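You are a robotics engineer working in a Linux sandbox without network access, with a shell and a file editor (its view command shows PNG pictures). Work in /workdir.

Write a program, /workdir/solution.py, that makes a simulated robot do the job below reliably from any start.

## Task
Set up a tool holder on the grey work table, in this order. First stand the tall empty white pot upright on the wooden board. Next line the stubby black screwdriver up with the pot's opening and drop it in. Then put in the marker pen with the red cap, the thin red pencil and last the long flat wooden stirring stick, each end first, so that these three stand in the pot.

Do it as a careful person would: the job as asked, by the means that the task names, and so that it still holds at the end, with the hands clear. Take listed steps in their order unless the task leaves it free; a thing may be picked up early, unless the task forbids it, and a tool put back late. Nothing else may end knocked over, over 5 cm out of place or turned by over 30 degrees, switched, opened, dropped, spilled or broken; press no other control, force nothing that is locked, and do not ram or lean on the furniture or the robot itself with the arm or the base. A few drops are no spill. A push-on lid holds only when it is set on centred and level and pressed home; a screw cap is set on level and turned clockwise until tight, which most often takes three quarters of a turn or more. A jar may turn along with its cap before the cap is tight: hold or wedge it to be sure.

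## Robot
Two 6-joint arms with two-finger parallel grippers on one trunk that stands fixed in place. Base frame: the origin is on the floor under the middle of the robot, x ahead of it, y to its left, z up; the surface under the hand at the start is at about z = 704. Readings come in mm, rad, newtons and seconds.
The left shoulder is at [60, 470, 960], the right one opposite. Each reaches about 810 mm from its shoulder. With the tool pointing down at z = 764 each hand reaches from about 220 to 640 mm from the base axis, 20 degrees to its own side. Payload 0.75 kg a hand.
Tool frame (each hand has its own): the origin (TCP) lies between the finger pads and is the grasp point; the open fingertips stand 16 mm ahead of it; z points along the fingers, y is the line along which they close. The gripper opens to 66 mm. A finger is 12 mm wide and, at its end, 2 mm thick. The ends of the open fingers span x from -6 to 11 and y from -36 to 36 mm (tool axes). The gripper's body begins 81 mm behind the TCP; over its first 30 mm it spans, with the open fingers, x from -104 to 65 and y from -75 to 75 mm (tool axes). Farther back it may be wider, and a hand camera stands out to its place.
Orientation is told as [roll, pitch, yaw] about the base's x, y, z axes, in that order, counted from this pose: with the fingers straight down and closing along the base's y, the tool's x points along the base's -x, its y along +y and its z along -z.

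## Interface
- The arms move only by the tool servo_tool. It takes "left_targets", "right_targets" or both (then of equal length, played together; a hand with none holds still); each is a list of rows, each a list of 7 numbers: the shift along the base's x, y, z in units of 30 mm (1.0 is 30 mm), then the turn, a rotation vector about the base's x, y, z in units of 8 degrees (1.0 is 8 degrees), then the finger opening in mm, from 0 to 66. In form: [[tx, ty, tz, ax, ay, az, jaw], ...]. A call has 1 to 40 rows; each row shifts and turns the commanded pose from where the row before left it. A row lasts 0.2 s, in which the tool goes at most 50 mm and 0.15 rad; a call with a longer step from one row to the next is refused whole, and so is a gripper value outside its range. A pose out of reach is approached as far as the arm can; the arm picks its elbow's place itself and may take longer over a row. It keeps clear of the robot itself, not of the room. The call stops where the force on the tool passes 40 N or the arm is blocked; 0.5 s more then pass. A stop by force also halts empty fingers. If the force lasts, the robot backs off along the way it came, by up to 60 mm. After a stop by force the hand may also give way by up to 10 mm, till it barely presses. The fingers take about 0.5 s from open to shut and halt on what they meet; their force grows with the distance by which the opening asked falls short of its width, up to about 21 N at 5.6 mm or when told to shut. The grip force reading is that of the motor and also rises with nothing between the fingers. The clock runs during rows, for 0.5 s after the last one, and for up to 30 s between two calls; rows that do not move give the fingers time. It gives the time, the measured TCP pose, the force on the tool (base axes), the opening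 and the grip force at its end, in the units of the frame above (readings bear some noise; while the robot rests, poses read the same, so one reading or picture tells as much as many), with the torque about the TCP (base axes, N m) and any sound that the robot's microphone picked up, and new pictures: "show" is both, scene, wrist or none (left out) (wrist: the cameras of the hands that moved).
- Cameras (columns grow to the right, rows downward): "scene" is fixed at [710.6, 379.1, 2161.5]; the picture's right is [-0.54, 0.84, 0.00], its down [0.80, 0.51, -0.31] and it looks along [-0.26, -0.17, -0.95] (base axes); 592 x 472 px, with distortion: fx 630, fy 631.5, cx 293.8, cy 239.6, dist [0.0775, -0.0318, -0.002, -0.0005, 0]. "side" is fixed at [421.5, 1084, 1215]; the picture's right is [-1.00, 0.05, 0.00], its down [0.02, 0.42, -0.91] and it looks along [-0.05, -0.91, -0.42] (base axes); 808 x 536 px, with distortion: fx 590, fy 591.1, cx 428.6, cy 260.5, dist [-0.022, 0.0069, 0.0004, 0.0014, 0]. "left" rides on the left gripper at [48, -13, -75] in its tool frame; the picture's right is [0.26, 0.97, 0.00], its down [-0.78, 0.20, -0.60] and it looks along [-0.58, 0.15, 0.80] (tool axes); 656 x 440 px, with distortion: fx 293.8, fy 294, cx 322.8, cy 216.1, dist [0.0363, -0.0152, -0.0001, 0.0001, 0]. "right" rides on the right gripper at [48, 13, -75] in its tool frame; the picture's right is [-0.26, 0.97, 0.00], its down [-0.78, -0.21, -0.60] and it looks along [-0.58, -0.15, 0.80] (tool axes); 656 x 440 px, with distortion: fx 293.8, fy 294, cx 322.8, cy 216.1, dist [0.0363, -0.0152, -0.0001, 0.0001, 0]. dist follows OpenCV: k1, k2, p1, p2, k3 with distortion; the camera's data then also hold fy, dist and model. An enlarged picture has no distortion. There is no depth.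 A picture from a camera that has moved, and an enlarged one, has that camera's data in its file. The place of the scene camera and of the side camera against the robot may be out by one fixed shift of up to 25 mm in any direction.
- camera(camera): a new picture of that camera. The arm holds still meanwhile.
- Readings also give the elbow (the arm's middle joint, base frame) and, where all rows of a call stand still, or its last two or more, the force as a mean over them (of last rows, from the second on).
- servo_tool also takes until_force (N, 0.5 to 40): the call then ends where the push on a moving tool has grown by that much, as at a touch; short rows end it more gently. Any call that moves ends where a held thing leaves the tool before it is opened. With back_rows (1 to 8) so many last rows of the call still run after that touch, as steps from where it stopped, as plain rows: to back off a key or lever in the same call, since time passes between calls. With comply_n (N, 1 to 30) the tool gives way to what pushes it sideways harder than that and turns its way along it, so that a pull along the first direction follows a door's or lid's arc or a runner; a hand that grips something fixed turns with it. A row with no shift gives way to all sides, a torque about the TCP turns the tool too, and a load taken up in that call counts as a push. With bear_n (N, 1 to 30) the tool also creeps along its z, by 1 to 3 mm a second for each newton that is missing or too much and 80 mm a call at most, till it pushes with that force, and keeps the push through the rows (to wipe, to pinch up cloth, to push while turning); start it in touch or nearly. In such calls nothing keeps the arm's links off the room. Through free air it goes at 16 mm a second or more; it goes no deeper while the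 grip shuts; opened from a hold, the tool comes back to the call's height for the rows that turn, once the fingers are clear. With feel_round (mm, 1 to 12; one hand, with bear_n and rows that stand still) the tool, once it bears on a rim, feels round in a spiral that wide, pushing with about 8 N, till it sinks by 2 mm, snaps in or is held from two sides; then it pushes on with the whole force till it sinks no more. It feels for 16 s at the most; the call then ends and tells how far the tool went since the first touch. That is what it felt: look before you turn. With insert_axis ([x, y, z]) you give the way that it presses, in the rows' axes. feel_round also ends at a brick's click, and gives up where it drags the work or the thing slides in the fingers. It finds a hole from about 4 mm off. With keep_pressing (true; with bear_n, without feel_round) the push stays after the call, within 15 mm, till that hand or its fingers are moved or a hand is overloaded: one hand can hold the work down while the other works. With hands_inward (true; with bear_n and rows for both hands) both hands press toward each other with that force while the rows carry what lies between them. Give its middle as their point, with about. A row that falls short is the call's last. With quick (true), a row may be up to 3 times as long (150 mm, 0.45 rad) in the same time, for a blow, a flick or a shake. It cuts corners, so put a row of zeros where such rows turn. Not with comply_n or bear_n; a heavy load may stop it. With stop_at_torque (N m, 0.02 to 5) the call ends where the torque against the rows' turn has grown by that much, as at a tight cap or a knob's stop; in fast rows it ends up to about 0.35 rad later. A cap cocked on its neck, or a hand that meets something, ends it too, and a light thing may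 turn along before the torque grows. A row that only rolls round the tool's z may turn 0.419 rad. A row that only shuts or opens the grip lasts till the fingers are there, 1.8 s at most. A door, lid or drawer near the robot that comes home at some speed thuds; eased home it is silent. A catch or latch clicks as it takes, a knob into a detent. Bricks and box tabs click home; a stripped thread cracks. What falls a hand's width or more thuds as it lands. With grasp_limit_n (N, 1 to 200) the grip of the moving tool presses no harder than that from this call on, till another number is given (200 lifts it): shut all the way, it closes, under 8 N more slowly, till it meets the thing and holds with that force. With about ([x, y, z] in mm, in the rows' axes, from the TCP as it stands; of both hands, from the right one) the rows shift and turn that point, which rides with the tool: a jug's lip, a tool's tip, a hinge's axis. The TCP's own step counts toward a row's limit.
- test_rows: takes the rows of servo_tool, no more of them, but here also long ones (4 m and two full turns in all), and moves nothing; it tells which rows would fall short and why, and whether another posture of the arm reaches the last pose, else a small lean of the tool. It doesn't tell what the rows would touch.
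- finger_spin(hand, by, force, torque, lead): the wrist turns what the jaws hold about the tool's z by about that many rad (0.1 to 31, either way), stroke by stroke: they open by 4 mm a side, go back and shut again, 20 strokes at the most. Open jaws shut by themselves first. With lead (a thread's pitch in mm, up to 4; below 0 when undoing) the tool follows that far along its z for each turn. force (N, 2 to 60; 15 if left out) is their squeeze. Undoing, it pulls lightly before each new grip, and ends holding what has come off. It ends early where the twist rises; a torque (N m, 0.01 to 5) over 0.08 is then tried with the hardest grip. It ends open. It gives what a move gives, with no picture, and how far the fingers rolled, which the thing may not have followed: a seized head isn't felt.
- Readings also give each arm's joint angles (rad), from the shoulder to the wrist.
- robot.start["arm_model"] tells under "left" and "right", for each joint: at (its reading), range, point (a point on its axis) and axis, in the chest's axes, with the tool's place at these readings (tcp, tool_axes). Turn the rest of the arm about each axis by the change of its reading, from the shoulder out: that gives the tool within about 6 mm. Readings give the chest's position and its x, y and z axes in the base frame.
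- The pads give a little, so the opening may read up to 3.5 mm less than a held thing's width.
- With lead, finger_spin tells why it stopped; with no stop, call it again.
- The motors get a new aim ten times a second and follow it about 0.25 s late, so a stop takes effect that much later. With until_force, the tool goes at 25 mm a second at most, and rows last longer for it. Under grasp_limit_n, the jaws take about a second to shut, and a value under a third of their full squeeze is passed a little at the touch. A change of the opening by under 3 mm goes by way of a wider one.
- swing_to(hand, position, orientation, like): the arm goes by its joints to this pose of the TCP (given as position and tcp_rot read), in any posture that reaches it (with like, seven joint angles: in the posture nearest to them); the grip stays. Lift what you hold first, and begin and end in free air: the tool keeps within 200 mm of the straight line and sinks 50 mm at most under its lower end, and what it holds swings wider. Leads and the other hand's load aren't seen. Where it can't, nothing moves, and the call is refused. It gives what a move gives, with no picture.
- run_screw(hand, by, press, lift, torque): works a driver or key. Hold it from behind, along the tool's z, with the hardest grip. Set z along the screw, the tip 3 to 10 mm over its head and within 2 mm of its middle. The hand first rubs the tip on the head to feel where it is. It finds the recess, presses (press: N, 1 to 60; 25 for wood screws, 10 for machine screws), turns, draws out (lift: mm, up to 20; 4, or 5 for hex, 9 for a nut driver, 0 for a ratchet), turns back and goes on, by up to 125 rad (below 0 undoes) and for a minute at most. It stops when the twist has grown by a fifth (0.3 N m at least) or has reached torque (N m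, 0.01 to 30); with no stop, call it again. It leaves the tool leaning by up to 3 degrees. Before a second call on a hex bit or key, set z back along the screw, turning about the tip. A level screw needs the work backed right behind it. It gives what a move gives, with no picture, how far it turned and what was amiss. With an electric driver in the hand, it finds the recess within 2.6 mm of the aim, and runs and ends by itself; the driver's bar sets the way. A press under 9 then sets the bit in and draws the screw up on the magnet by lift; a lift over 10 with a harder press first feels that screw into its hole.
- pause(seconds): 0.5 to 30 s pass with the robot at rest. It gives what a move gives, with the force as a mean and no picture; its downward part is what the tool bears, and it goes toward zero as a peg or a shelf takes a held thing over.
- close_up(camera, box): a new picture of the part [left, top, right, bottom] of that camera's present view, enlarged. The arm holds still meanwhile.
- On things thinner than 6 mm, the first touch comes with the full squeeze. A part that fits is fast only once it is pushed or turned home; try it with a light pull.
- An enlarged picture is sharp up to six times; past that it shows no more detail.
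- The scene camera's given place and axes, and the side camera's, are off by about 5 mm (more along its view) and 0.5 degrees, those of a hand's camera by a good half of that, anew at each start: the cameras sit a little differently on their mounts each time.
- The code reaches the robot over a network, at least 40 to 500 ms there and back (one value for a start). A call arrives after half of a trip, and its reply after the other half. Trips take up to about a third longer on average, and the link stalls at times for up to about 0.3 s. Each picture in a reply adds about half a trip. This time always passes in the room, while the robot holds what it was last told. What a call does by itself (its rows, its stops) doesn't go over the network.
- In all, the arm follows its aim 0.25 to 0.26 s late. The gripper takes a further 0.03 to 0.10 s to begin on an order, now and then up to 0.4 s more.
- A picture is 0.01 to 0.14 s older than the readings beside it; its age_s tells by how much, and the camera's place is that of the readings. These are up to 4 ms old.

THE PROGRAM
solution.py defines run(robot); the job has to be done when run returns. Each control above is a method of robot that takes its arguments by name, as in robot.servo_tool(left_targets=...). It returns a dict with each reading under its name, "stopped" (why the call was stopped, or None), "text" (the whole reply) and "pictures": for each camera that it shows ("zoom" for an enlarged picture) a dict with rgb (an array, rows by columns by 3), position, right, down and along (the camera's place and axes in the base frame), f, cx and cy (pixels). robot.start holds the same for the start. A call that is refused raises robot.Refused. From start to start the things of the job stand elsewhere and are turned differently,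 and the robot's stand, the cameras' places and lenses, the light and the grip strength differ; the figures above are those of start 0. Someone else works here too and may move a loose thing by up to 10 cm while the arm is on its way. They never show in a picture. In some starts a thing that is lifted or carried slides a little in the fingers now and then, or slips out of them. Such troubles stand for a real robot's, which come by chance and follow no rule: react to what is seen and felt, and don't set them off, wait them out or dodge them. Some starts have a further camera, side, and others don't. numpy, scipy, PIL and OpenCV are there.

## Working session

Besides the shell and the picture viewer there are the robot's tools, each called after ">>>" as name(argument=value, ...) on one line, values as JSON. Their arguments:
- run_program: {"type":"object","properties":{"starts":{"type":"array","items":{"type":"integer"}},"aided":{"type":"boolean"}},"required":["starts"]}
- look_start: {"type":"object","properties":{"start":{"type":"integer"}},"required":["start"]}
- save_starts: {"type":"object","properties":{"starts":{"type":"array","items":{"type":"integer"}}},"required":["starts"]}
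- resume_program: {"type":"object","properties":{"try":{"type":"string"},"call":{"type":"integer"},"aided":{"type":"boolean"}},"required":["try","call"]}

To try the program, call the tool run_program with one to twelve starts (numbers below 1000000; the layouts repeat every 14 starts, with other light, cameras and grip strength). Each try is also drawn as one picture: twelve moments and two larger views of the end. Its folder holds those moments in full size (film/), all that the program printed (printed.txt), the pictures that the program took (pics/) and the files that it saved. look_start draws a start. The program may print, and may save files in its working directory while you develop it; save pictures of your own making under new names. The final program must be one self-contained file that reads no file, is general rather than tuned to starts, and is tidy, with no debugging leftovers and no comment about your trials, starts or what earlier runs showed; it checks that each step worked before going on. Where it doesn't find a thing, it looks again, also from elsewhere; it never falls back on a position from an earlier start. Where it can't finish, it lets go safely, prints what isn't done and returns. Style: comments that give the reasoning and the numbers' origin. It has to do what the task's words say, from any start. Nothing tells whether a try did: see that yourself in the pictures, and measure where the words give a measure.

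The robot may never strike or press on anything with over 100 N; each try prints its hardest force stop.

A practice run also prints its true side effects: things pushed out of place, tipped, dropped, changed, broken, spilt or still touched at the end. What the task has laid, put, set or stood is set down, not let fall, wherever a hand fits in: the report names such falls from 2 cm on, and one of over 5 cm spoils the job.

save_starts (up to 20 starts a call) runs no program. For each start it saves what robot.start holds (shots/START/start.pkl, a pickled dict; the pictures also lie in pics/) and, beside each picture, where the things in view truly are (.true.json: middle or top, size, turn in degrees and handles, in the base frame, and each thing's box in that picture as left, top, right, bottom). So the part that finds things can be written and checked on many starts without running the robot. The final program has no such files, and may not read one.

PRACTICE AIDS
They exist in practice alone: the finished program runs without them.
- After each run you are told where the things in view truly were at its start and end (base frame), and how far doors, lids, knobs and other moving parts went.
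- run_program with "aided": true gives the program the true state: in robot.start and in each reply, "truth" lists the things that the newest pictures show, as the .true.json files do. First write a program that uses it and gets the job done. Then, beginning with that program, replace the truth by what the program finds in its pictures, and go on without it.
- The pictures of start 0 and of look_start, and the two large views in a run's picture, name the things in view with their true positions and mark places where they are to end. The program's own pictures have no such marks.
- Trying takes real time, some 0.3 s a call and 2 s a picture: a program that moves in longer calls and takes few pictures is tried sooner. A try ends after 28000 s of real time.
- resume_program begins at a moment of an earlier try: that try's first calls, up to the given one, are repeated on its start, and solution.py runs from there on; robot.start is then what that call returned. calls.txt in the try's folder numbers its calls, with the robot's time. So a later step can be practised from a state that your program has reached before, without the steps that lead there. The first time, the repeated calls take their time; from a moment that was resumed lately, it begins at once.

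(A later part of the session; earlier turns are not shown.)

>>> run_program(starts=[107,114,115,116,117,120,121,122,123,124,125,135])

```text
start 107: the program ran to its end; ended at 427 s after 360 calls; force stops 0; side effects: none; picture: runs/043_start107/film.png
truly, at the start (base frame, mm): mixing pot middle [460.0, 213.0, 769.0], turned -131.0 degrees; sample board middle [442.0, -13.0, 710.0], turned 4.0 degrees; stubby screwdriver middle [335.0, -377.0, 720.0], turned -41.0 degrees; marker pen middle [554.0, -194.0, 713.0], turned -61.0 degrees; pencil middle [365.0, -202.0, 708.0], turned -49.0 degrees; stirring stick middle [411.0, 364.0, 708.0], turned -8.0 degrees
truly, at the end (base frame, mm): mixing pot middle [438.0, -5.0, 781.0], turned -125.0 degrees; sample board middle [442.0, -13.0, 710.0], turned 4.0 degrees; stubby screwdriver middle [432.0, -8.0, 736.0], turned -20.0 degrees; marker pen middle [464.0, 22.0, 787.0], turned 47.0 degrees; pencil middle [411.0, -51.0, 805.0], turned 59.0 degrees; stirring stick middle [455.0, -59.0, 838.0], turned -73.0 degrees
truly, parts that move: lifter lever turns from 48 (shut) to 0 (open) degrees: 48 at the start, 48 to 48 on the way, 48 at the end
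Setback while putting in the stick: the stick is not where it was

start 114: the program ran to its end; ended at 447 s after 378 calls; force stops 0; side effects: none; picture: runs/043_start114/film.png
truly, at the start (base frame, mm): mixing pot middle [365.0, 486.0, 769.0], turned 38.0 degrees; sample board middle [381.0, 100.0, 710.0], turned 66.0 degrees; stubby screwdriver middle [510.0, -226.0, 720.0], turned -4.0 degrees; marker pen middle [402.0, -93.0, 713.0], turned -14.0 degrees; pencil middle [307.0, -185.0, 708.0], turned 24.0 degrees; stirring stick middle [393.0, 610.0, 708.0], turned 2.0 degrees
truly, at the end (base frame, mm): mixing pot middle [380.0, 115.0, 781.0], turned 37.0 degrees; sample board middle [381.0, 100.0, 710.0], turned 66.0 degrees; stubby screwdriver middle [389.0, 111.0, 736.0], turned -130.0 degrees; marker pen middle [348.0, 105.0, 786.0], turned 13.0 degrees; pencil middle [395.0, 65.0, 805.0], turned -92.0 degrees; stirring stick middle [366.0, 170.0, 838.0], turned 97.0 degrees; lifter lever middle [359.0, -600.0, 766.0], turned to 48.0 degrees (shut 48.0, open 0.0); suction lifter middle [380.0, -600.0, 760.0], turned -90.0 degrees
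truly, parts that move: lifter lever turns from 48 (shut) to 0 (open) degrees: 48 at the start, 48 to 48 on the way, 48 at the end

start 115: the program ran to its end; ended at 409 s after 341 calls; force stops 0; side effects: none; picture: runs/043_start115/film.png
truly, at the start (base frame, mm): mixing pot middle [403.0, 213.0, 769.0], turned -82.0 degrees; sample board middle [415.0, -41.0, 710.0], turned 17.0 degrees; stubby screwdriver middle [451.0, -349.0, 720.0], turned -22.0 degrees; marker pen middle [585.0, -186.0, 713.0], turned 77.0 degrees; pencil middle [427.0, -245.0, 708.0], turned 144.0 degrees; stirring stick middle [438.0, 470.0, 708.0], turned -101.0 degrees
truly, at the end (base frame, mm): mixing pot middle [407.0, -40.0, 781.0], turned -81.0 degrees; sample board middle [415.0, -41.0, 710.0], turned 16.0 degrees; stubby screwdriver middle [404.0, -32.0, 736.0], turned -7.0 degrees; marker pen middle [433.0, -63.0, 787.0], turned 139.0 degrees; pencil middle [370.0, -78.0, 805.0], turned -122.0 degrees; stirring stick middle [433.0, 10.0, 839.0], turned -107.0 degrees; lifter lever middle [409.0, -650.0, 766.0], turned to 48.0 degrees (shut 48.0, open 0.0); suction lifter middle [430.0, -650.0, 760.0], turned -90.0 degrees
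truly, parts that move: lifter lever turns from 48 (shut) to 0 (open) degrees: 48 at the start, 48 to 48 on the way, 48 at the end

start 116: the program ran to its end; ended at 490 s after 374 calls; force stops 0; side effects: none; picture: runs/043_start116/film.png
truly, at the start (base frame, mm): mixing pot middle [333.0, 179.0, 769.0], turned -178.0 degrees; sample board middle [381.0, -52.0, 710.0], turned 147.0 degrees; stubby screwdriver middle [312.0, -480.0, 720.0], turned -143.0 degrees; marker pen middle [509.0, -245.0, 713.0], turned 21.0 degrees; pencil middle [476.0, -419.0, 708.0], turned -69.0 degrees; stirring stick middle [439.0, 316.0, 708.0], turned -164.0 degrees
truly, at the end (base frame, mm): mixing pot middle [391.0, -83.0, 781.0], turned -169.0 degrees; sample board middle [381.0, -52.0, 710.0], turned 147.0 degrees; stubby screwdriver middle [405.0, -87.0, 738.0], turned 71.0 degrees; marker pen middle [406.0, -63.0, 776.0], turned -49.0 degrees; pencil middle [376.0, -97.0, 787.0], turned 110.0 degrees; stirring stick middle [335.0, -78.0, 840.0], turned 166.0 degrees
Setback while putting in the stick: the stick met something on its way down

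start 117: the program ran to its end; ended at 554 s after 369 calls; force stops 0; side effects: none; picture: runs/043_start117/film.png
truly, at the start (base frame, mm): mixing pot middle [431.0, 372.0, 769.0], turned 57.0 degrees; sample board middle [465.0, 92.0, 710.0], turned -28.0 degrees; stubby screwdriver middle [465.0, -342.0, 720.0], turned -4.0 degrees; marker pen middle [380.0, -97.0, 713.0], turned 156.0 degrees; pencil middle [446.0, -285.0, 708.0], turned 175.0 degrees; stirring stick middle [397.0, 521.0, 708.0], turned 6.0 degrees
truly, at the end (base frame, mm): mixing pot middle [480.0, 85.0, 781.0], turned 56.0 degrees; sample board middle [465.0, 92.0, 710.0], turned -28.0 degrees; stubby screwdriver middle [484.0, 79.0, 729.0], turned 158.0 degrees; marker pen middle [510.0, 111.0, 787.0], turned 39.0 degrees; pencil middle [439.0, 63.0, 802.0], turned -125.0 degrees; stirring stick middle [477.0, 27.0, 840.0], turned -89.0 degrees; lifter lever middle [408.0, -700.0, 766.0], turned to 48.0 degrees (shut 48.0, open 0.0); suction lifter middle [430.0, -700.0, 760.0], turned -90.0 degrees
truly, parts that move: lifter lever turns from 48 (shut) to 0 (open) degrees: 48 at the start, 48 to 48 on the way, 48 at the end
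Setback while standing the pot on the board: the fingers missed the pot
Setback while putting in the pencil: stopped (right hand): the held thing left the tool; the commanded pose is now the measured one

start 120: the program ran to its end; ended at 417 s after 334 calls; force stops 0; side effects: none; picture: runs/043_start120/film.png
truly, at the start (base frame, mm): mixing pot middle [427.0, 238.0, 769.0], turned 2.0 degrees; sample board middle [550.0, 37.0, 710.0], turned -12.0 degrees; stubby screwdriver middle [390.0, -435.0, 720.0], turned 63.0 degrees; marker pen middle [458.0, -258.0, 713.0], turned 177.0 degrees; pencil middle [463.0, -198.0, 708.0], turned 5.0 degrees; stirring stick middle [550.0, 337.0, 708.0], turned -1.0 degrees
truly, at the end (base frame, mm): mixing pot middle [550.0, 44.0, 781.0], turned 0.0 degrees; sample board middle [550.0, 37.0, 710.0], turned -12.0 degrees; stubby screwdriver middle [555.0, 47.0, 736.0], turned -110.0 degrees; marker pen middle [511.0, 37.0, 787.0], turned -159.0 degrees; pencil middle [573.0, -3.0, 805.0], turned 127.0 degrees; stirring stick middle [605.0, 42.0, 839.0], turned 163.0 degrees; lifter lever middle [458.0, -700.0, 766.0], turned to 48.0 degrees (shut 48.0, open 0.0); suction lifter middle [480.0, -700.0, 760.0], turned -90.0 degrees
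truly, parts that move: lifter lever turns from 48 (shut) to 0 (open) degrees: 48 at the start, 48 to 48 on the way, 48 at the end

start 121: the program ran to its end; ended at 308 s after 217 calls; force stops 0; side effects: none; picture: runs/043_start121/film.png
truly, at the start (base frame, mm): mixing pot middle [460.0, 213.0, 769.0], turned -131.0 degrees; sample board middle [442.0, -13.0, 710.0], turned 4.0 degrees; stubby screwdriver middle [335.0, -377.0, 720.0], turned -41.0 degrees; marker pen middle [554.0, -194.0, 713.0], turned -62.0 degrees; pencil middle [365.0, -202.0, 708.0], turned -49.0 degrees; stirring stick middle [411.0, 364.0, 708.0], turned -8.0 degrees
truly, at the end (base frame, mm): mixing pot middle [445.0, -32.0, 781.0], turned -137.0 degrees; sample board middle [442.0, -13.0, 710.0], turned 4.0 degrees; stubby screwdriver middle [443.0, -37.0, 737.0], turned 121.0 degrees; marker pen middle [633.0, -160.0, 713.0], turned -56.0 degrees; pencil middle [365.0, -202.0, 708.0], turned -49.0 degrees; stirring stick middle [411.0, 364.0, 708.0], turned -8.0 degrees
truly, parts that move: lifter lever turns from 48 (shut) to 0 (open) degrees: 48 at the start, 48 to 48 on the way, 48 at the end
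Setback while putting in the marker: the marker is not where it was
Setback while putting in the marker: no grip on the marker is within reach
Setback while putting in the marker: no grip on the marker is within reach
Setback while putting in the marker: no grip on the marker is within reach
Setback while putting in the marker: no grip on the marker is within reach
Setback while putting in the marker: no grip on the marker is within reach
Setback while putting in the marker: no grip on the marker is within reach
Setback while putting in the marker: no grip on the marker is within reach
Not done: putting in the marker; putting in the pencil; putting in the stick

start 122: the program ran to its end; ended at 444 s after 343 calls; force stops 0; side effects: none; picture: runs/043_start122/film.png
truly, at the start (base frame, mm): mixing pot middle [378.0, 102.0, 769.0], turned 111.0 degrees; sample board middle [388.0, -146.0, 710.0], turned -76.0 degrees; stubby screwdriver middle [491.0, -536.0, 720.0], turned 80.0 degrees; marker pen middle [418.0, -383.0, 713.0], turned 1.0 degrees; pencil middle [384.0, -516.0, 708.0], turned -43.0 degrees; stirring stick middle [473.0, 360.0, 708.0], turned 116.0 degrees
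truly, at the end (base frame, mm): mixing pot middle [376.0, -144.0, 781.0], turned 112.0 degrees; sample board middle [388.0, -146.0, 710.0], turned -76.0 degrees; stubby screwdriver middle [368.0, -148.0, 736.0], turned -35.0 degrees; marker pen middle [413.0, -131.0, 787.0], turned -166.0 degrees; pencil middle [346.0, -188.0, 805.0], turned 62.0 degrees; stirring stick middle [380.0, -88.0, 837.0], turned 84.0 degrees; lifter lever middle [359.0, -650.0, 766.0], turned to 48.0 degrees (shut 48.0, open 0.0); suction lifter middle [380.0, -650.0, 760.0], turned -90.0 degrees
truly, parts that move: lifter lever turns from 48 (shut) to 0 (open) degrees: 48 at the start, 48 to 48 on the way, 48 at the end
Setback while standing the pot on the board: the pot is not where it was
Setback while putting in the pencil: stopped (right hand): the held thing left the tool; the commanded pose is now the measured one

start 123: the program ran to its end; ended at 386 s after 310 calls; force stops 0; side effects: none; picture: runs/043_start123/film.png
truly, at the start (base frame, mm): mixing pot middle [386.0, 234.0, 769.0], turned -111.0 degrees; sample board middle [384.0, -40.0, 710.0], turned -22.0 degrees; stubby screwdriver middle [485.0, -446.0, 720.0], turned 116.0 degrees; marker pen middle [315.0, -263.0, 713.0], turned 98.0 degrees; pencil middle [522.0, -279.0, 708.0], turned 76.0 degrees; stirring stick middle [453.0, 461.0, 708.0], turned 38.0 degrees
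truly, at the end (base frame, mm): mixing pot middle [383.0, -53.0, 781.0], turned -109.0 degrees; sample board middle [384.0, -40.0, 710.0], turned -22.0 degrees; stubby screwdriver middle [387.0, -57.0, 736.0], turned 97.0 degrees; marker pen middle [353.0, -26.0, 787.0], turned -48.0 degrees; pencil middle [431.0, -39.0, 804.0], turned -167.0 degrees; stirring stick middle [407.0, -3.0, 839.0], turned 74.0 degrees; lifter lever middle [358.0, -600.0, 766.0], turned to 48.0 degrees (shut 48.0, open 0.0); suction lifter middle [380.0, -600.0, 760.0], turned -90.0 degrees
truly, parts that move: lifter lever turns from 48 (shut) to 0 (open) degrees: 48 at the start, 48 to 48 on the way, 48 at the end
Setback while putting in the screwdriver: the screwdriver is not where it was

start 124: the program ran to its end; ended at 526 s after 349 calls; force stops 0; side effects: none; picture: runs/043_start124/film.png
truly, at the start (base frame, mm): mixing pot middle [424.0, 144.0, 769.0], turned -7.0 degrees; sample board middle [462.0, -81.0, 710.0], turned -18.0 degrees; stubby screwdriver middle [424.0, -487.0, 720.0], turned 55.0 degrees; marker pen middle [332.0, -227.0, 713.0], turned -180.0 degrees; pencil middle [351.0, -327.0, 708.0], turned 13.0 degrees; stirring stick middle [325.0, 360.0, 708.0], turned 57.0 degrees
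truly, at the end (base frame, mm): mixing pot middle [468.0, -83.0, 781.0], turned 26.0 degrees; sample board middle [462.0, -81.0, 710.0], turned -18.0 degrees; stubby screwdriver middle [467.0, -88.0, 734.0], turned 82.0 degrees; marker pen middle [508.0, -70.0, 787.0], turned -159.0 degrees; pencil middle [418.0, -98.0, 805.0], turned -161.0 degrees; stirring stick middle [441.0, -69.0, 814.0], turned 152.0 degrees; lifter lever middle [358.0, -650.0, 766.0], turned to 48.0 degrees (shut 48.0, open 0.0); suction lifter middle [380.0, -650.0, 760.0], turned -90.0 degrees
truly, parts that move: lifter lever turns from 48 (shut) to 0 (open) degrees: 48 at the start, 48 to 48 on the way, 48 at the end
Setback while putting in the screwdriver: stopped (right hand): the held thing left the tool; the commanded pose is now the measured one

start 125: the program ran to its end; ended at 397 s after 320 calls; force stops 0; side effects: none; picture: runs/043_start125/film.png
truly, at the start (base frame, mm): mixing pot middle [375.0, 244.0, 769.0], turned -174.0 degrees; sample board middle [400.0, 47.0, 710.0], turned 173.0 degrees; stubby screwdriver middle [352.0, -345.0, 720.0], turned -112.0 degrees; marker pen middle [355.0, -146.0, 713.0], turned -47.0 degrees; pencil middle [343.0, -235.0, 708.0], turned -8.0 degrees; stirring stick middle [458.0, 413.0, 708.0], turned 29.0 degrees
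truly, at the end (base frame, mm): mixing pot middle [393.0, 52.0, 781.0], turned -172.0 degrees; sample board middle [400.0, 47.0, 710.0], turned 173.0 degrees; stubby screwdriver middle [390.0, 56.0, 736.0], turned -29.0 degrees; marker pen middle [425.0, 76.0, 787.0], turned -150.0 degrees; pencil middle [357.0, 14.0, 805.0], turned -132.0 degrees; stirring stick middle [402.0, -2.0, 833.0], turned -79.0 degrees; lifter lever middle [359.0, -600.0, 766.0], turned to 48.0 degrees (shut 48.0, open 0.0); suction lifter middle [380.0, -600.0, 760.0], turned -90.0 degrees
truly, parts that move: lifter lever turns from 48 (shut) to 0 (open) degrees: 48 at the start, 48 to 48 on the way, 48 at the end
Setback while putting in the stick: the stick is not where it was

start 135: the program ran to its end; ended at 318 s after 210 calls; force stops 0; side effects: none; picture: runs/043_start135/film.png
truly, at the start (base frame, mm): mixing pot middle [460.0, 213.0, 769.0], turned -131.0 degrees; sample board middle [442.0, -13.0, 710.0], turned 4.0 degrees; stubby screwdriver middle [335.0, -377.0, 720.0], turned -41.0 degrees; marker pen middle [554.0, -194.0, 713.0], turned -62.0 degrees; pencil middle [365.0, -202.0, 708.0], turned -49.0 degrees; stirring stick middle [411.0, 364.0, 708.0], turned -8.0 degrees
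truly, at the end (base frame, mm): mixing pot middle [444.0, -4.0, 781.0], turned -122.0 degrees; sample board middle [442.0, -13.0, 710.0], turned 4.0 degrees; stubby screwdriver middle [444.0, 5.0, 736.0], turned -21.0 degrees; marker pen middle [644.0, -198.0, 714.0], turned -56.0 degrees; pencil middle [365.0, -202.0, 708.0], turned -49.0 degrees; stirring stick middle [411.0, 364.0, 708.0], turned -8.0 degrees
truly, parts that move: lifter lever turns from 48 (shut) to 0 (open) degrees: 48 at the start, 48 to 48 on the way, 48 at the end
Setback while putting in the marker: the marker is not where it was
Setback while putting in the marker: no grip on the marker is within reach
Setback while putting in the marker: no grip on the marker is within reach
Setback while putting in the marker: no grip on the marker is within reach
Setback while putting in the marker: no grip on the marker is within reach
Setback while putting in the marker: no grip on the marker is within reach
Setback while putting in the marker: no grip on the marker is within reach
Setback while putting in the marker: no grip on the marker is within reach
Not done: putting in the marker; putting in the pencil; putting in the stick
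```

```bash
cd /workdir; ls; ls dev src; wc -l src/*; ls runs 2>/dev/null | tail -20
```

```text
bak
dev
pics
runs
shots
solution.py
src
start0
dev:
build.sh
col.py
collect.py
common.py
ed.py
exp1.py
exp2.py
exp3.py
exp4.py
explib.py
final.sh
fit2.py
fitm.py
gaps.py
harness.py
kin.py
lib.py
lint.py
meas.py
mont.py
n.sh
peek.py
pnp.py
rel.py
replay.py
resume.py
s.sh
summ.py
tgrid.py
theld.py
tinpot.py
tloc.py
tnear.py
tplan.py
tq.py
track.py
troute.py
tscrew.py
tstick.py
views.py

src:
1_base.py
2_arm.py
3_vision.py
4_plan.py
5_job.py
  246 src/1_base.py
  242 src/2_arm.py
  287 src/3_vision.py
  400 src/4_plan.py
  448 src/5_job.py
 1623 total
041_start109
041_start110
041_start111
041_start112
041_start113
041_start118
041_start119
042_start107
043_start107
043_start114
043_start115
043_start116
043_start117
043_start120
043_start121
043_start122
043_start123
043_start124
043_start125
043_start135
```

```bash
cd /workdir; cat src/1_base.py src/2*.py
```

```text
"""Set up a tool holder: pot on the board, then screwdriver, marker, pencil and stick into it.

Both arms first calibrate their joints and cameras on the board. Every step then runs as
survey, plan, look closely, act, check, and is repeated from the survey if a check fails.

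A long thing is pinched near one end with the fingers slanted towards the other end, so that
the fingers still point downward when it hangs upright. Its foot can then be set on the pot's
floor and its top leant on the wall before it is let go.

Units are mm and rad. Poses are 4x4 matrices in the base frame; most functions take stacks.
"""
from contextlib import suppress
from copy import copy
from dataclasses import dataclass, replace
from functools import partial
from itertools import product

import cv2
import numpy as np
from scipy.ndimage import map_coordinates
from scipy.optimize import least_squares
from scipy.spatial.transform import Rotation

DEG = np.pi / 180
UP = np.array([0.0, 0.0, 1.0])

# The table's height is the task's; the other sizes were measured in enlarged pictures.
TABLE = 704.0
BOARD = np.array([220.0, 180.0, 12.0])
POT_HEIGHT, POT_FLOOR = 130.0, 4.0
POT_RIM_RADIUS, POT_FLOOR_RADIUS, POT_WALL = 66.7, 52.5, 2.5    # radii to the wall's middle
PLATFORM_FRONT, PLATFORM_TOP = 175.0, 833.0                     # the plate the arms stand on
WORK_AREA = np.array([[210.0, -760.0], [760.0, 760.0]])         # from that plate to full reach
MAP_CELL = 5.0


class Setback(Exception):
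    """A step did not go as planned; it is tried again from a fresh survey."""


# ---------------------------------------------------------------------------------- geometry

def unit(v):
    return v / np.maximum(np.linalg.norm(v, axis=-1, keepdims=True), 1e-9)


def turn(rotvec):
    rotvec = np.asarray(rotvec, float)
    return Rotation.from_rotvec(rotvec.reshape(-1, 3)).as_matrix().reshape(rotvec.shape + (3,))


def about_y(angle):
    return turn(np.multiply.outer(angle, [0.0, 1.0, 0.0]))


def about_z(angle):
    return turn(np.multiply.outer(angle, UP))


def heading(azimuth, tilt=np.pi / 2):
    """Unit vector at this azimuth, tilted from straight up (level by default)."""
    parts = np.sin(tilt) * np.cos(azimuth), np.sin(tilt) * np.sin(azimuth), np.cos(tilt)
    return np.stack(np.broadcast_arrays(*parts), -1)


def pose(rotation=np.eye(3), position=np.zeros(3)):
    out = np.zeros(np.broadcast_shapes(rotation.shape[:-2], np.shape(position)[:-1]) + (4, 4))
    out[..., :3, :3], out[..., :3, 3], out[..., 3, 3] = rotation, position, 1.0
    return out


def shifted(poses, shift):
    return pose(position=shift) @ poses


def transform(poses, points):
    return points @ np.swapaxes(poses[..., :3, :3], -1, -2) + poses[..., None, :3, 3]


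def rotvec_between(first, second):
    change = second[..., :3, :3] @ np.swapaxes(first[..., :3, :3], -1, -2)
    return Rotation.from_matrix(change).as_rotvec()


def grid(*values):
    """All combinations of the values, one per row."""
    return np.stack(np.meshgrid(*values, indexing="ij"), -1).reshape(-1, len(values)).astype(float)


def circle(count):
    return np.arange(count) * 2 * np.pi / count


def ramp(value, low, high):
    return np.clip((value - low) / (high - low), 0.0, 1.0)


def shortfall(value, wanted):
    return np.maximum(wanted - value, 0.0)


def tightness(gap, least, ample):
    """Cost of a gap: 0 if it is ample, 1 at the least that will do, inf below that."""
    return np.where(gap >= least, ramp(gap, ample, least) ** 2, np.inf)


def within(centre, radius):
    return lambda points: np.linalg.norm(points[..., :2] - centre[:2], axis=-1) < radius


def outline(half_length, half_width, count):
    """Points round a rectangle, `count` to a side."""
    t = np.linspace(-1, 1, count)
    return np.vstack([grid(t, [-1, 1]), grid([-1, 1], t)]) * [half_length, half_width]


# ------------------------------------------------------------------------------------ things

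@dataclass(eq=False)
class Shape:
    """How a thing looks and how it is handled. Its own x axis runs along its length."""
    name: str
    length: float
    width: float
    height: float
    key: tuple              # (colour, x): a spot that has this colour, to start a search from
    marks: list             # (colour, weight, points x y): present if weight > 0, else absent
    standing_marks: tuple = ()  # the same for a steep view, in which its ends hide more
    profile: tuple = ()     # (from x, to x, radius): the round sections that stand in for it
    grip: float = 0.0       # how far behind its middle the fingertips go
    grip_height: float = 0.0    # and how far above the table they stay
    slants: tuple = ()      # fingers' angles from the vertical in degrees, the best first
    release_jaw: float = 0.0    # lets it go: 6 mm of play a side within the pot, 15 above it

    def spheres(self, spacing=6.0):
        """Centres (own frame) and radii of spheres that cover the thing."""
        rows = [(x, 0, 0, r) for a, b, r in self.profile
                for x in np.linspace(a, b, int((b - a) / spacing) + 2)]
        return np.array(rows)[:, :3], np.array(rows)[:, 3]

    def patch(self, margin):
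        """Points (own frame) all over the ground that the thing covers, with a margin round it."""
        half = np.array([self.length / 2 + margin, self.width / 2 + margin, 0])
        return grid(np.linspace(-1, 1, 9), [-1, 0, 1], [0]) * half


BOARD_SHAPE = Shape(
    "board", *BOARD, key=("wood", 0),
    marks=[("wood", 1.0, np.vstack([outline(103, 83, 8), outline(50, 40, 2)])),
           ("wood", -1.0, outline(118, 98, 8))])

# Handle from x = -47 to 6, bright shaft to 32, black tip to 47. Held where the handle is fattest.
# It always goes in tip first; the backward slants only serve to fetch it from a tight spot.
SCREWDRIVER = Shape(
    "screwdriver", 95, 36, 33, key=("dark", -22),
    marks=[("dark", 0.85, np.vstack([grid(np.linspace(-40, -18, 4), [-13, 0, 13]),
                                     grid([-44, -9, 2], [-8, 0, 8])])),
           ("dark", 0.15, grid([36, 40, 44], [0])),
           ("dark", -0.9, np.vstack([grid([-42, -30, -18], [-23, 23]), grid([-53], [-10, 0, 10]),
                                     grid([-4], [-19, 19]), grid([12, 26, 40], [-9, 9])]))],
    profile=((-32, -24, 17), (-18, -6, 14), (6, 44, 3)), grip=22, grip_height=5,
    slants=(35, 25, 44, 14, 0, -20, -35), release_jaw=48)

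# Red plug up to x = -60, white barrel to 18, then the red cap. It is hardly longer than the pot
# is deep, so it needs the grip nearest to its end and the most slant.
MARKER = Shape(
    "marker", 135, 20, 18, key=("red", 44),
    marks=[("red", 0.65, grid(np.linspace(23, 65, 7), [-6, 0, 6])),
           ("red", 0.35, grid([-65.5, -62.5], [-5, 0, 5])),
           ("red", -0.6, grid(np.linspace(-56, 15, 8), [-6, 6])),
           ("red", -0.6, np.vstack([grid([-64, 25, 44, 63], [-14, 14]),
                                    grid([-72, 72], [-5, 0, 5])]))],
    standing_marks=[("red", 0.6, grid(np.linspace(23, 65, 7), [-6, 0, 6])),
                    ("red", 0.25, grid([-66], [-4, 0, 4])),
                    ("white", 0.15, grid(np.linspace(-45, -5, 5), [-5, 5])),
                    ("red", -0.6, grid(np.linspace(-35, -5, 5), [-6, 6])),
                    ("red", -0.6, grid([-64, 25, 44, 63], [-14, 14]))],
    profile=((-59, 59, 9),), grip=51, slants=(38, 31, 45, 24, 16, 5), release_jaw=32)

# Eraser up to x = -77, bright ferrule to -64, red barrel to 71, then the wooden point.
PENCIL = Shape(
    "pencil", 172, 8, 8, key=("red", 3),
    marks=[("red", 0.9, grid(np.linspace(-61, 68, 16), [-2.2, 2.2])),
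           ("red", 0.1, grid([-85, -82, -79], [0])),
           ("red", -0.3, grid([-91, -73, -70, -67, 74, 78, 84, 90], [0])),
           ("red", -1.0, grid(np.linspace(-61, 68, 10), [-9, 9]))],
    profile=((-82, 82, 4),), grip=62, slants=(30, 22, 38, 13, 45, 4), release_jaw=38)

# Held well in from its end: that keeps its weight's lever short and the hand above the pencil.
# Standing, it may show edge on, so only its middle line is then looked for.
STICK = Shape(
    "stick", 240, 22, 8, key=("pale", 0),
    marks=[("pale", 0.8, grid(np.linspace(-105, 105, 12), [-6, 0, 6])),
           ("pale", 0.2, grid([-117, -113, 113, 117], [-6, 0, 6])),
           ("pale", -1.0, grid(np.linspace(-110, 110, 10), [-16, 16])),
           ("pale", -0.3, grid([-128, -124, 124, 128], [-6, 0, 6]))],
    standing_marks=[("pale in shade", 1.0, grid(np.linspace(-65, 65, 12), [-2, 2])),
                    ("pale in shade", -0.8, grid(np.linspace(-65, 65, 12), [-15, 15]))],
    profile=((-112, 112, 11),), grip=65, slants=(22, 30, 13, 38, 4), release_jaw=52)

TOOLS = (SCREWDRIVER, MARKER, PENCIL, STICK)        # in the order that the task gives


def along(middle, direction):
    """Pose of a long thing: x along it, y level."""
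    side = unit(np.cross(UP, direction) + [0, 1e-6, 0])
    return pose(np.stack([direction, side, np.cross(direction, side)], -1), middle)


def inside_board(board, points):
    """How far within the board's edge the points lie, seen from above."""
    local = (points[..., :2] - board[:2, 3]) @ board[:2, :2]
    return np.min(BOARD[:2] / 2 - np.abs(local), axis=-1)


def support_height(board, points, margin=0.0):
    """Height of the table or the board under the points, the board taken `margin` larger."""
    if board is None:
        return np.full(points.shape[:-1], TABLE)
    return TABLE + BOARD[2] * (inside_board(board, points) > -margin)


def wall_radius(height):
    """Radius of the pot's wall at this height over its foot."""
    return np.interp(height, [POT_FLOOR, POT_HEIGHT], [POT_FLOOR_RADIUS, POT_RIM_RADIUS])


def lean_angle(shape, foot, azimuth):
    """Tilt at which a thing with its foot there (from the pot's axis) meets the wall or rim."""
    radius = shape.height / 2 if shape is not SCREWDRIVER else shape.width / 2
    low, high = np.zeros(len(foot)), np.full(len(foot), 75 * DEG)
    for _ in range(10):
        tilt = (low + high) / 2
        reach = np.minimum(shape.length - radius / 2, (POT_HEIGHT - POT_FLOOR) / np.cos(tilt))
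        top = reach[:, None] * heading(azimuth, tilt)
        room = wall_radius(POT_FLOOR + top[:, 2]) - POT_WALL / 2 - radius
        touches = np.linalg.norm(foot + top[:, :2], axis=1) > room
        low, high = np.where(touches, low, tilt), np.where(touches, tilt, high)
    return low


def standing(shape, pot, foot, azimuth, tilt, end):
    """Pose of a thing that stands on its +x (end = 1) or -x (end = -1) end in the pot."""
    axis = heading(azimuth, tilt)
    lift = POT_FLOOR + np.sin(tilt) * (shape.height / 2 if shape is not SCREWDRIVER else 2.0)
    return along(pot + np.c_[foot, lift] + axis * shape.length / 2, -end * axis)


# -------------------------------------------------------------------------------------- arms

FINGERTIP = np.array([-6.0, 0.0, 16.0])     # the corner that is lowest when the fingers slant
OPEN = 66.0


def block(near, far):
    """Corners of a block between two rectangles, each given as (z, x from, x to, y from, y to)."""
    return np.array([[x, y, z] for z, x0, x1, y0, y1 in (near, far)
                     for x in (x0, x1) for y in (y0, y1)], float)


def surface_points(corners, spacing):
    """Points on the faces of a block, about `spacing` apart."""
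    corners = corners.reshape(2, 2, 2, 3)
    counts = [int(np.linalg.norm(np.diff(corners, axis=k), axis=-1).max() / spacing) + 2
              for k in range(3)]
    t = grid(*[np.linspace(0, 1, n) for n in counts])
    t = t[((t == 0) | (t == 1)).any(axis=1)]
    w = np.stack([1 - t, t], -1)
    return np.einsum("ni,nj,nk,ijkd->nd", w[:, 0], w[:, 1], w[:, 2], corners)


def finger_blocks(jaw):
    """The wedge-shaped fingers in the tool frame, as enlarged side pictures show them."""
    blocks = []
    for side in (-1, 1):
        stations = [(z, -half, half, side * (jaw / 2), side * (jaw / 2 + thick))
                    for z, half, thick in ((16, 6, 2), (-18, 19, 19), (-52, 31, 25), (-81, 22, 25))]
        blocks += [block(a, b) for a, b in zip(stations, stations[1:])]
    return blocks


def fingers_in_view(jaw):
    """The parts that show in the hand's own camera: the front two thirds of each finger."""
    return np.array([b for b in finger_blocks(jaw) if b[:, 2].min() > -60])


class Arm:
    """Kinematics and motion of one arm. Joint vectors hold true angles: reading plus offset."""

    def __init__(self, robot, side):
        self.robot, self.side, self.reading, self.jaw = robot, side, robot.start, OPEN
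        model = robot.start["arm_model"][side]
        joints = np.array(model["point"]) + robot.start["chest position"]
        self.shoulder, upper, fore = joints[1], joints[3] - joints[1], joints[5] - joints[3]
        hand = np.subtract(model["tcp"], model["point"][5])
        self.lengths = np.linalg.norm([upper, fore, hand], axis=1)
        self.sign = model["axis"][0][2]             # the roll joints of the two arms are mirrored
        outward = np.cross(model["axis"][1], UP)
        self.crank = np.arctan2(upper @ outward, upper[2]) - model["at"][1]

        # The margin covers the offsets and the sag. With a nearly straight elbow (third joint)
        # the arm cannot follow tool rows and its force reading runs wild.
        self.limits = np.delete(model["range"], 2, axis=0) + [0.15, -0.15]
        self.limits[2, 0] = 0.68

        self.offsets, self.camera_error = np.zeros(6), np.eye(4)
        picture = robot.start["pictures"][side]
        self.camera_mount = np.linalg.inv(self.tool) @ camera_pose(picture)
        self.outlook = View(picture, self.camera_mount, fingers_in_view(OPEN))      # tool frame
        y = self.camera_mount[1, 3]
        self.body = [block((-81, -33, 33, -75, 75), (-111, -33, 33, -75, 75)),      # finger rail
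                     block((-89, -90, -60, -24, 24), (-140, -104, -30, -24, 24)),   # bracket
                     block((-67, 46, 58, y - 10, y + 10), (-92, 33, 74, y - 10, y + 10)),  # camera
                     block((-111, -32, 32, -32, 32), (-225, -40, 40, -40, 40))]     # wrist

    @property
    def joints(self):
        return np.delete(self.reading[self.side + "_joint angles"], 2) + self.offsets

    @property
    def tool(self):
        return self.tool_pose(self.joints)

    @property
    def opening(self):
        return self.reading[self.side + "_gripper_width"]

    @property
    def holding(self):
        return self.jaw == 0 and self.opening > 1.0

    @property
    def push(self):
        """Downward push at the TCP in N, as the joint that lifts the upper arm feels it.

        The force reading, which acts at the wrist, swings by 20 N with the friction of all the
        joints. This one joint's share is steady to half a newton while the tool sinks freely.
        """
        _, wrist, tool = self.skeleton(self.joints)
        axis = np.cross(wrist - self.shoulder, UP)
        torque = np.cross(wrist - self.shoulder, self.reading[self.side + "_ft_force"])
        return axis @ torque / (axis @ np.cross(tool[:3, 3] - self.shoulder, UP))

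    def skeleton(self, q):
        """Elbow, wrist and tool pose."""
        plane = about_z(self.sign * q[..., 0])
        elbow = self.shoulder + self.lengths[0] * (plane @ about_y(q[..., 1] + self.crank))[..., 2]
        fore = plane @ about_y(q[..., 1] + q[..., 2])
        wrist = elbow + self.lengths[1] * fore[..., 2]
        axes = (fore @ about_z(self.sign * q[..., 3]) @ about_y(q[..., 4])
                @ about_z(self.sign * q[..., 5]))
        return elbow, wrist, pose(axes, wrist + self.lengths[2] * axes[..., 2])

    def tool_pose(self, q):
        return self.skeleton(q)[2]

    def solve(self, tool, bend=1):
        """Joints for a tool pose, elbow up; a pose too far off comes out with a straight elbow.

        The wrist has two ways to any pose: bent forward (bend = 1) or backward (-1).
        """
        upper, fore, hand = self.lengths
        w = tool[..., :3, 3] - hand * tool[..., :3, 2] - self.shoulder
        span = np.clip(np.linalg.norm(w, axis=-1), 50, upper + fore - 0.1)
        azimuth = np.arctan2(w[..., 1], w[..., 0])
        lift = (np.arctan2(np.hypot(w[..., 0], w[..., 1]), w[..., 2])
                - np.arccos((upper**2 + span**2 - fore**2) / (2 * upper * span)))
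        fold = np.arccos((span**2 - upper**2 - fore**2) / (2 * upper * fore))
        m = np.swapaxes(about_z(azimuth) @ about_y(lift + fold), -1, -2) @ tool[..., :3, :3]
        return np.stack([self.sign * azimuth, lift - self.crank, fold + self.crank,
                         self.sign * np.arctan2(bend * m[..., 1, 2], bend * m[..., 0, 2]),
                         bend * np.arccos(np.clip(m[..., 2, 2], -1, 1)),
                         self.sign * np.arctan2(bend * m[..., 2, 1], -bend * m[..., 2, 0])], -1)

    def strain(self, tools, bend=1):
        """Cost of passing through these poses (first axis): 0 if easy, inf if out of reach.

        Near a straight wrist its two rolls swing widely for small moves, and the robot refuses
        to swing a load through there. A forearm that is rolled far makes for long swings.
        """
        q = self.solve(tools, bend)
        margin = np.minimum(q - self.limits[:, 0], self.limits[:, 1] - q).min(axis=(0, -1))
        wrist_bend, forearm_roll = np.abs(q[..., 4]).min(axis=0), q[0, ..., 3]
        costs = (tightness(margin, 0, 0.2) + 1.5 * tightness(wrist_bend, 0.25, 0.5)
                 + 0.1 * forearm_roll**2)
        return np.where(np.ptp(q, axis=0).max(axis=-1) < 1.5, costs, np.inf)

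    def hand_points(self, jaw, spacing):
        """Points on the hand; so dense along the fingertips' edges that no wall slips between."""
        fingers = finger_blocks(jaw)
        edges = [np.linspace(b[:4], b[4:], int(150 / spacing)).reshape(-1, 3) for b in fingers[::3]]
        return np.vstack([surface_points(b, spacing) for b in fingers + self.body[:3]]
                         + [surface_points(self.body[3], 2 * spacing)] + edges)

    def solids(self):
        """Convex parts of the whole arm as it stands, to blank it out in pictures."""
        elbow, wrist, tool = self.skeleton(self.joints)
        cube = 50 * grid([-1, 1], [-1, 1], [-1, 1])
        return ([transform(tool, b) for b in finger_blocks(self.opening) + self.body]
                + [np.vstack([a + cube, elbow + cube]) for a in (self.shoulder, wrist)])

    def true_camera(self, read_camera, read_joints):
        correction = (self.tool_pose(read_joints + self.offsets)
                      @ np.linalg.inv(self.tool_pose(read_joints)))
        return correction @ read_camera @ self.camera_error

    def swing(self, goal):
        """Go straight through joint space, in legs so short that the robot needs no detour."""
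        change = np.abs(goal - self.joints)
        count = int(max(change[:3].max() / 0.5, change[3:5].max(), change[5] / 1.6)) + 1
        for q in np.linspace(self.joints, goal, count + 1)[1:]:
            read = self.tool_pose(q - self.offsets)
            angles = Rotation.from_matrix(read[:3, :3] @ about_y(np.pi)).as_euler("xyz")
            try:
                self.take(self.robot.swing_to(
                    hand=self.side, position=read[:3, 3].tolist(), orientation=angles.tolist(),
                    like=np.insert(q - self.offsets, 2, 0.0).tolist()))
            except self.robot.Refused:
                # The robot swings only in free air. Unless the wrist has to pass through
                # straight, short lines can follow the same way.
                if q[4] * self.joints[4] < 0:
                    raise
                for tool in self.tool_pose(np.linspace(self.joints, q, 5)[1:]):
                    self.line(tool, 25)

    def take(self, reading):
        self.reading = reading
        if reading["stopped"]:
            raise Setback(reading["stopped"])

    def line(self, goal, step=12.0):
        """Move straight to a pose, `step` mm a row.

        Only the difference from the measured pose is sent. Whatever lead the command has over
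        the soft joints is thus kept, and need not be known.
        """
        shift, spin = goal[:3, 3] - self.tool[:3, 3], rotvec_between(self.tool, goal)
        count = min(int(max(np.linalg.norm(shift), 300 * np.linalg.norm(spin)) / step) + 1, 40)
        row = np.r_[shift / 30 / count, spin / (8 * DEG) / count, self.jaw].tolist()
        self.take(self.robot.servo_tool(**{self.side + "_targets": [row] * count}))

    def settle(self, goal, tolerance=2.5, step=12.0):
        """Move straight to a pose, then make up for what joint friction has held back."""
        for _ in range(3):
            self.line(goal, step)
            miss = np.linalg.norm(goal[:3, 3] - self.tool[:3, 3])
            if max(miss, 120 * np.linalg.norm(rotvec_between(self.tool, goal))) < tolerance:
                break

    def lower(self, goal, beyond=0.0):
        """Sink to a pose, or up to `beyond` past it, till it touches; returns the height left.

        A touch is a step that falls short while the push is 2.5 N over that of the free steps.
        Before any free step the limit is 14 N, twice the usual friction. The joints give 1 mm
        for 1.5 N, so the last steps of 3 mm press with 5 N at the most.
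        """
        free, lead = [], 0.0
        for _ in range(40):
            left = self.tool[2, 3] - goal[2, 3]
            if left + beyond < 1.0:
                break
            step = min(left + beyond, np.clip(left / 2.5, 3, 10))
            self.line(shifted(goal, (left - step) * UP), 5.0)
            behind = self.tool[2, 3] - goal[2, 3] - (left - step)
            lead += behind
            if behind < 0.35 * step:
                free, lead = free + [self.push], 0.0
            elif self.push > (np.median(free) + 2.5 if free else 14.0):
                # Ease off, or the fingers drag as they shut and the arm springs as they open.
                self.line(shifted(self.tool, max(self.push / 1.5, min(lead, 14)) * UP))
                break
        return self.tool[2, 3] - goal[2, 3]

    def rise(self, height):
        """Go straight up by at least this much. Some 20 mm of command only take up friction."""
        start = self.tool
        for _ in range(6):
            risen = self.tool[2, 3] - start[2, 3]
            if risen < height:
                self.line(shifted(start, (risen + 12) * UP), 6.5)

    def set_jaw(self, jaw, step=np.inf):
        """Open or shut at rest, by `step` mm a row at the most."""
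        rows = int(abs(jaw - self.opening) / step) + 1
        widths = np.r_[np.linspace(min(self.opening, OPEN), jaw, rows + 1)[1:], jaw].clip(0, OPEN)
        self.jaw = jaw
        self.reading = self.robot.servo_tool(
            **{self.side + "_targets": [[0.0] * 6 + [float(w)] for w in widths]})
```

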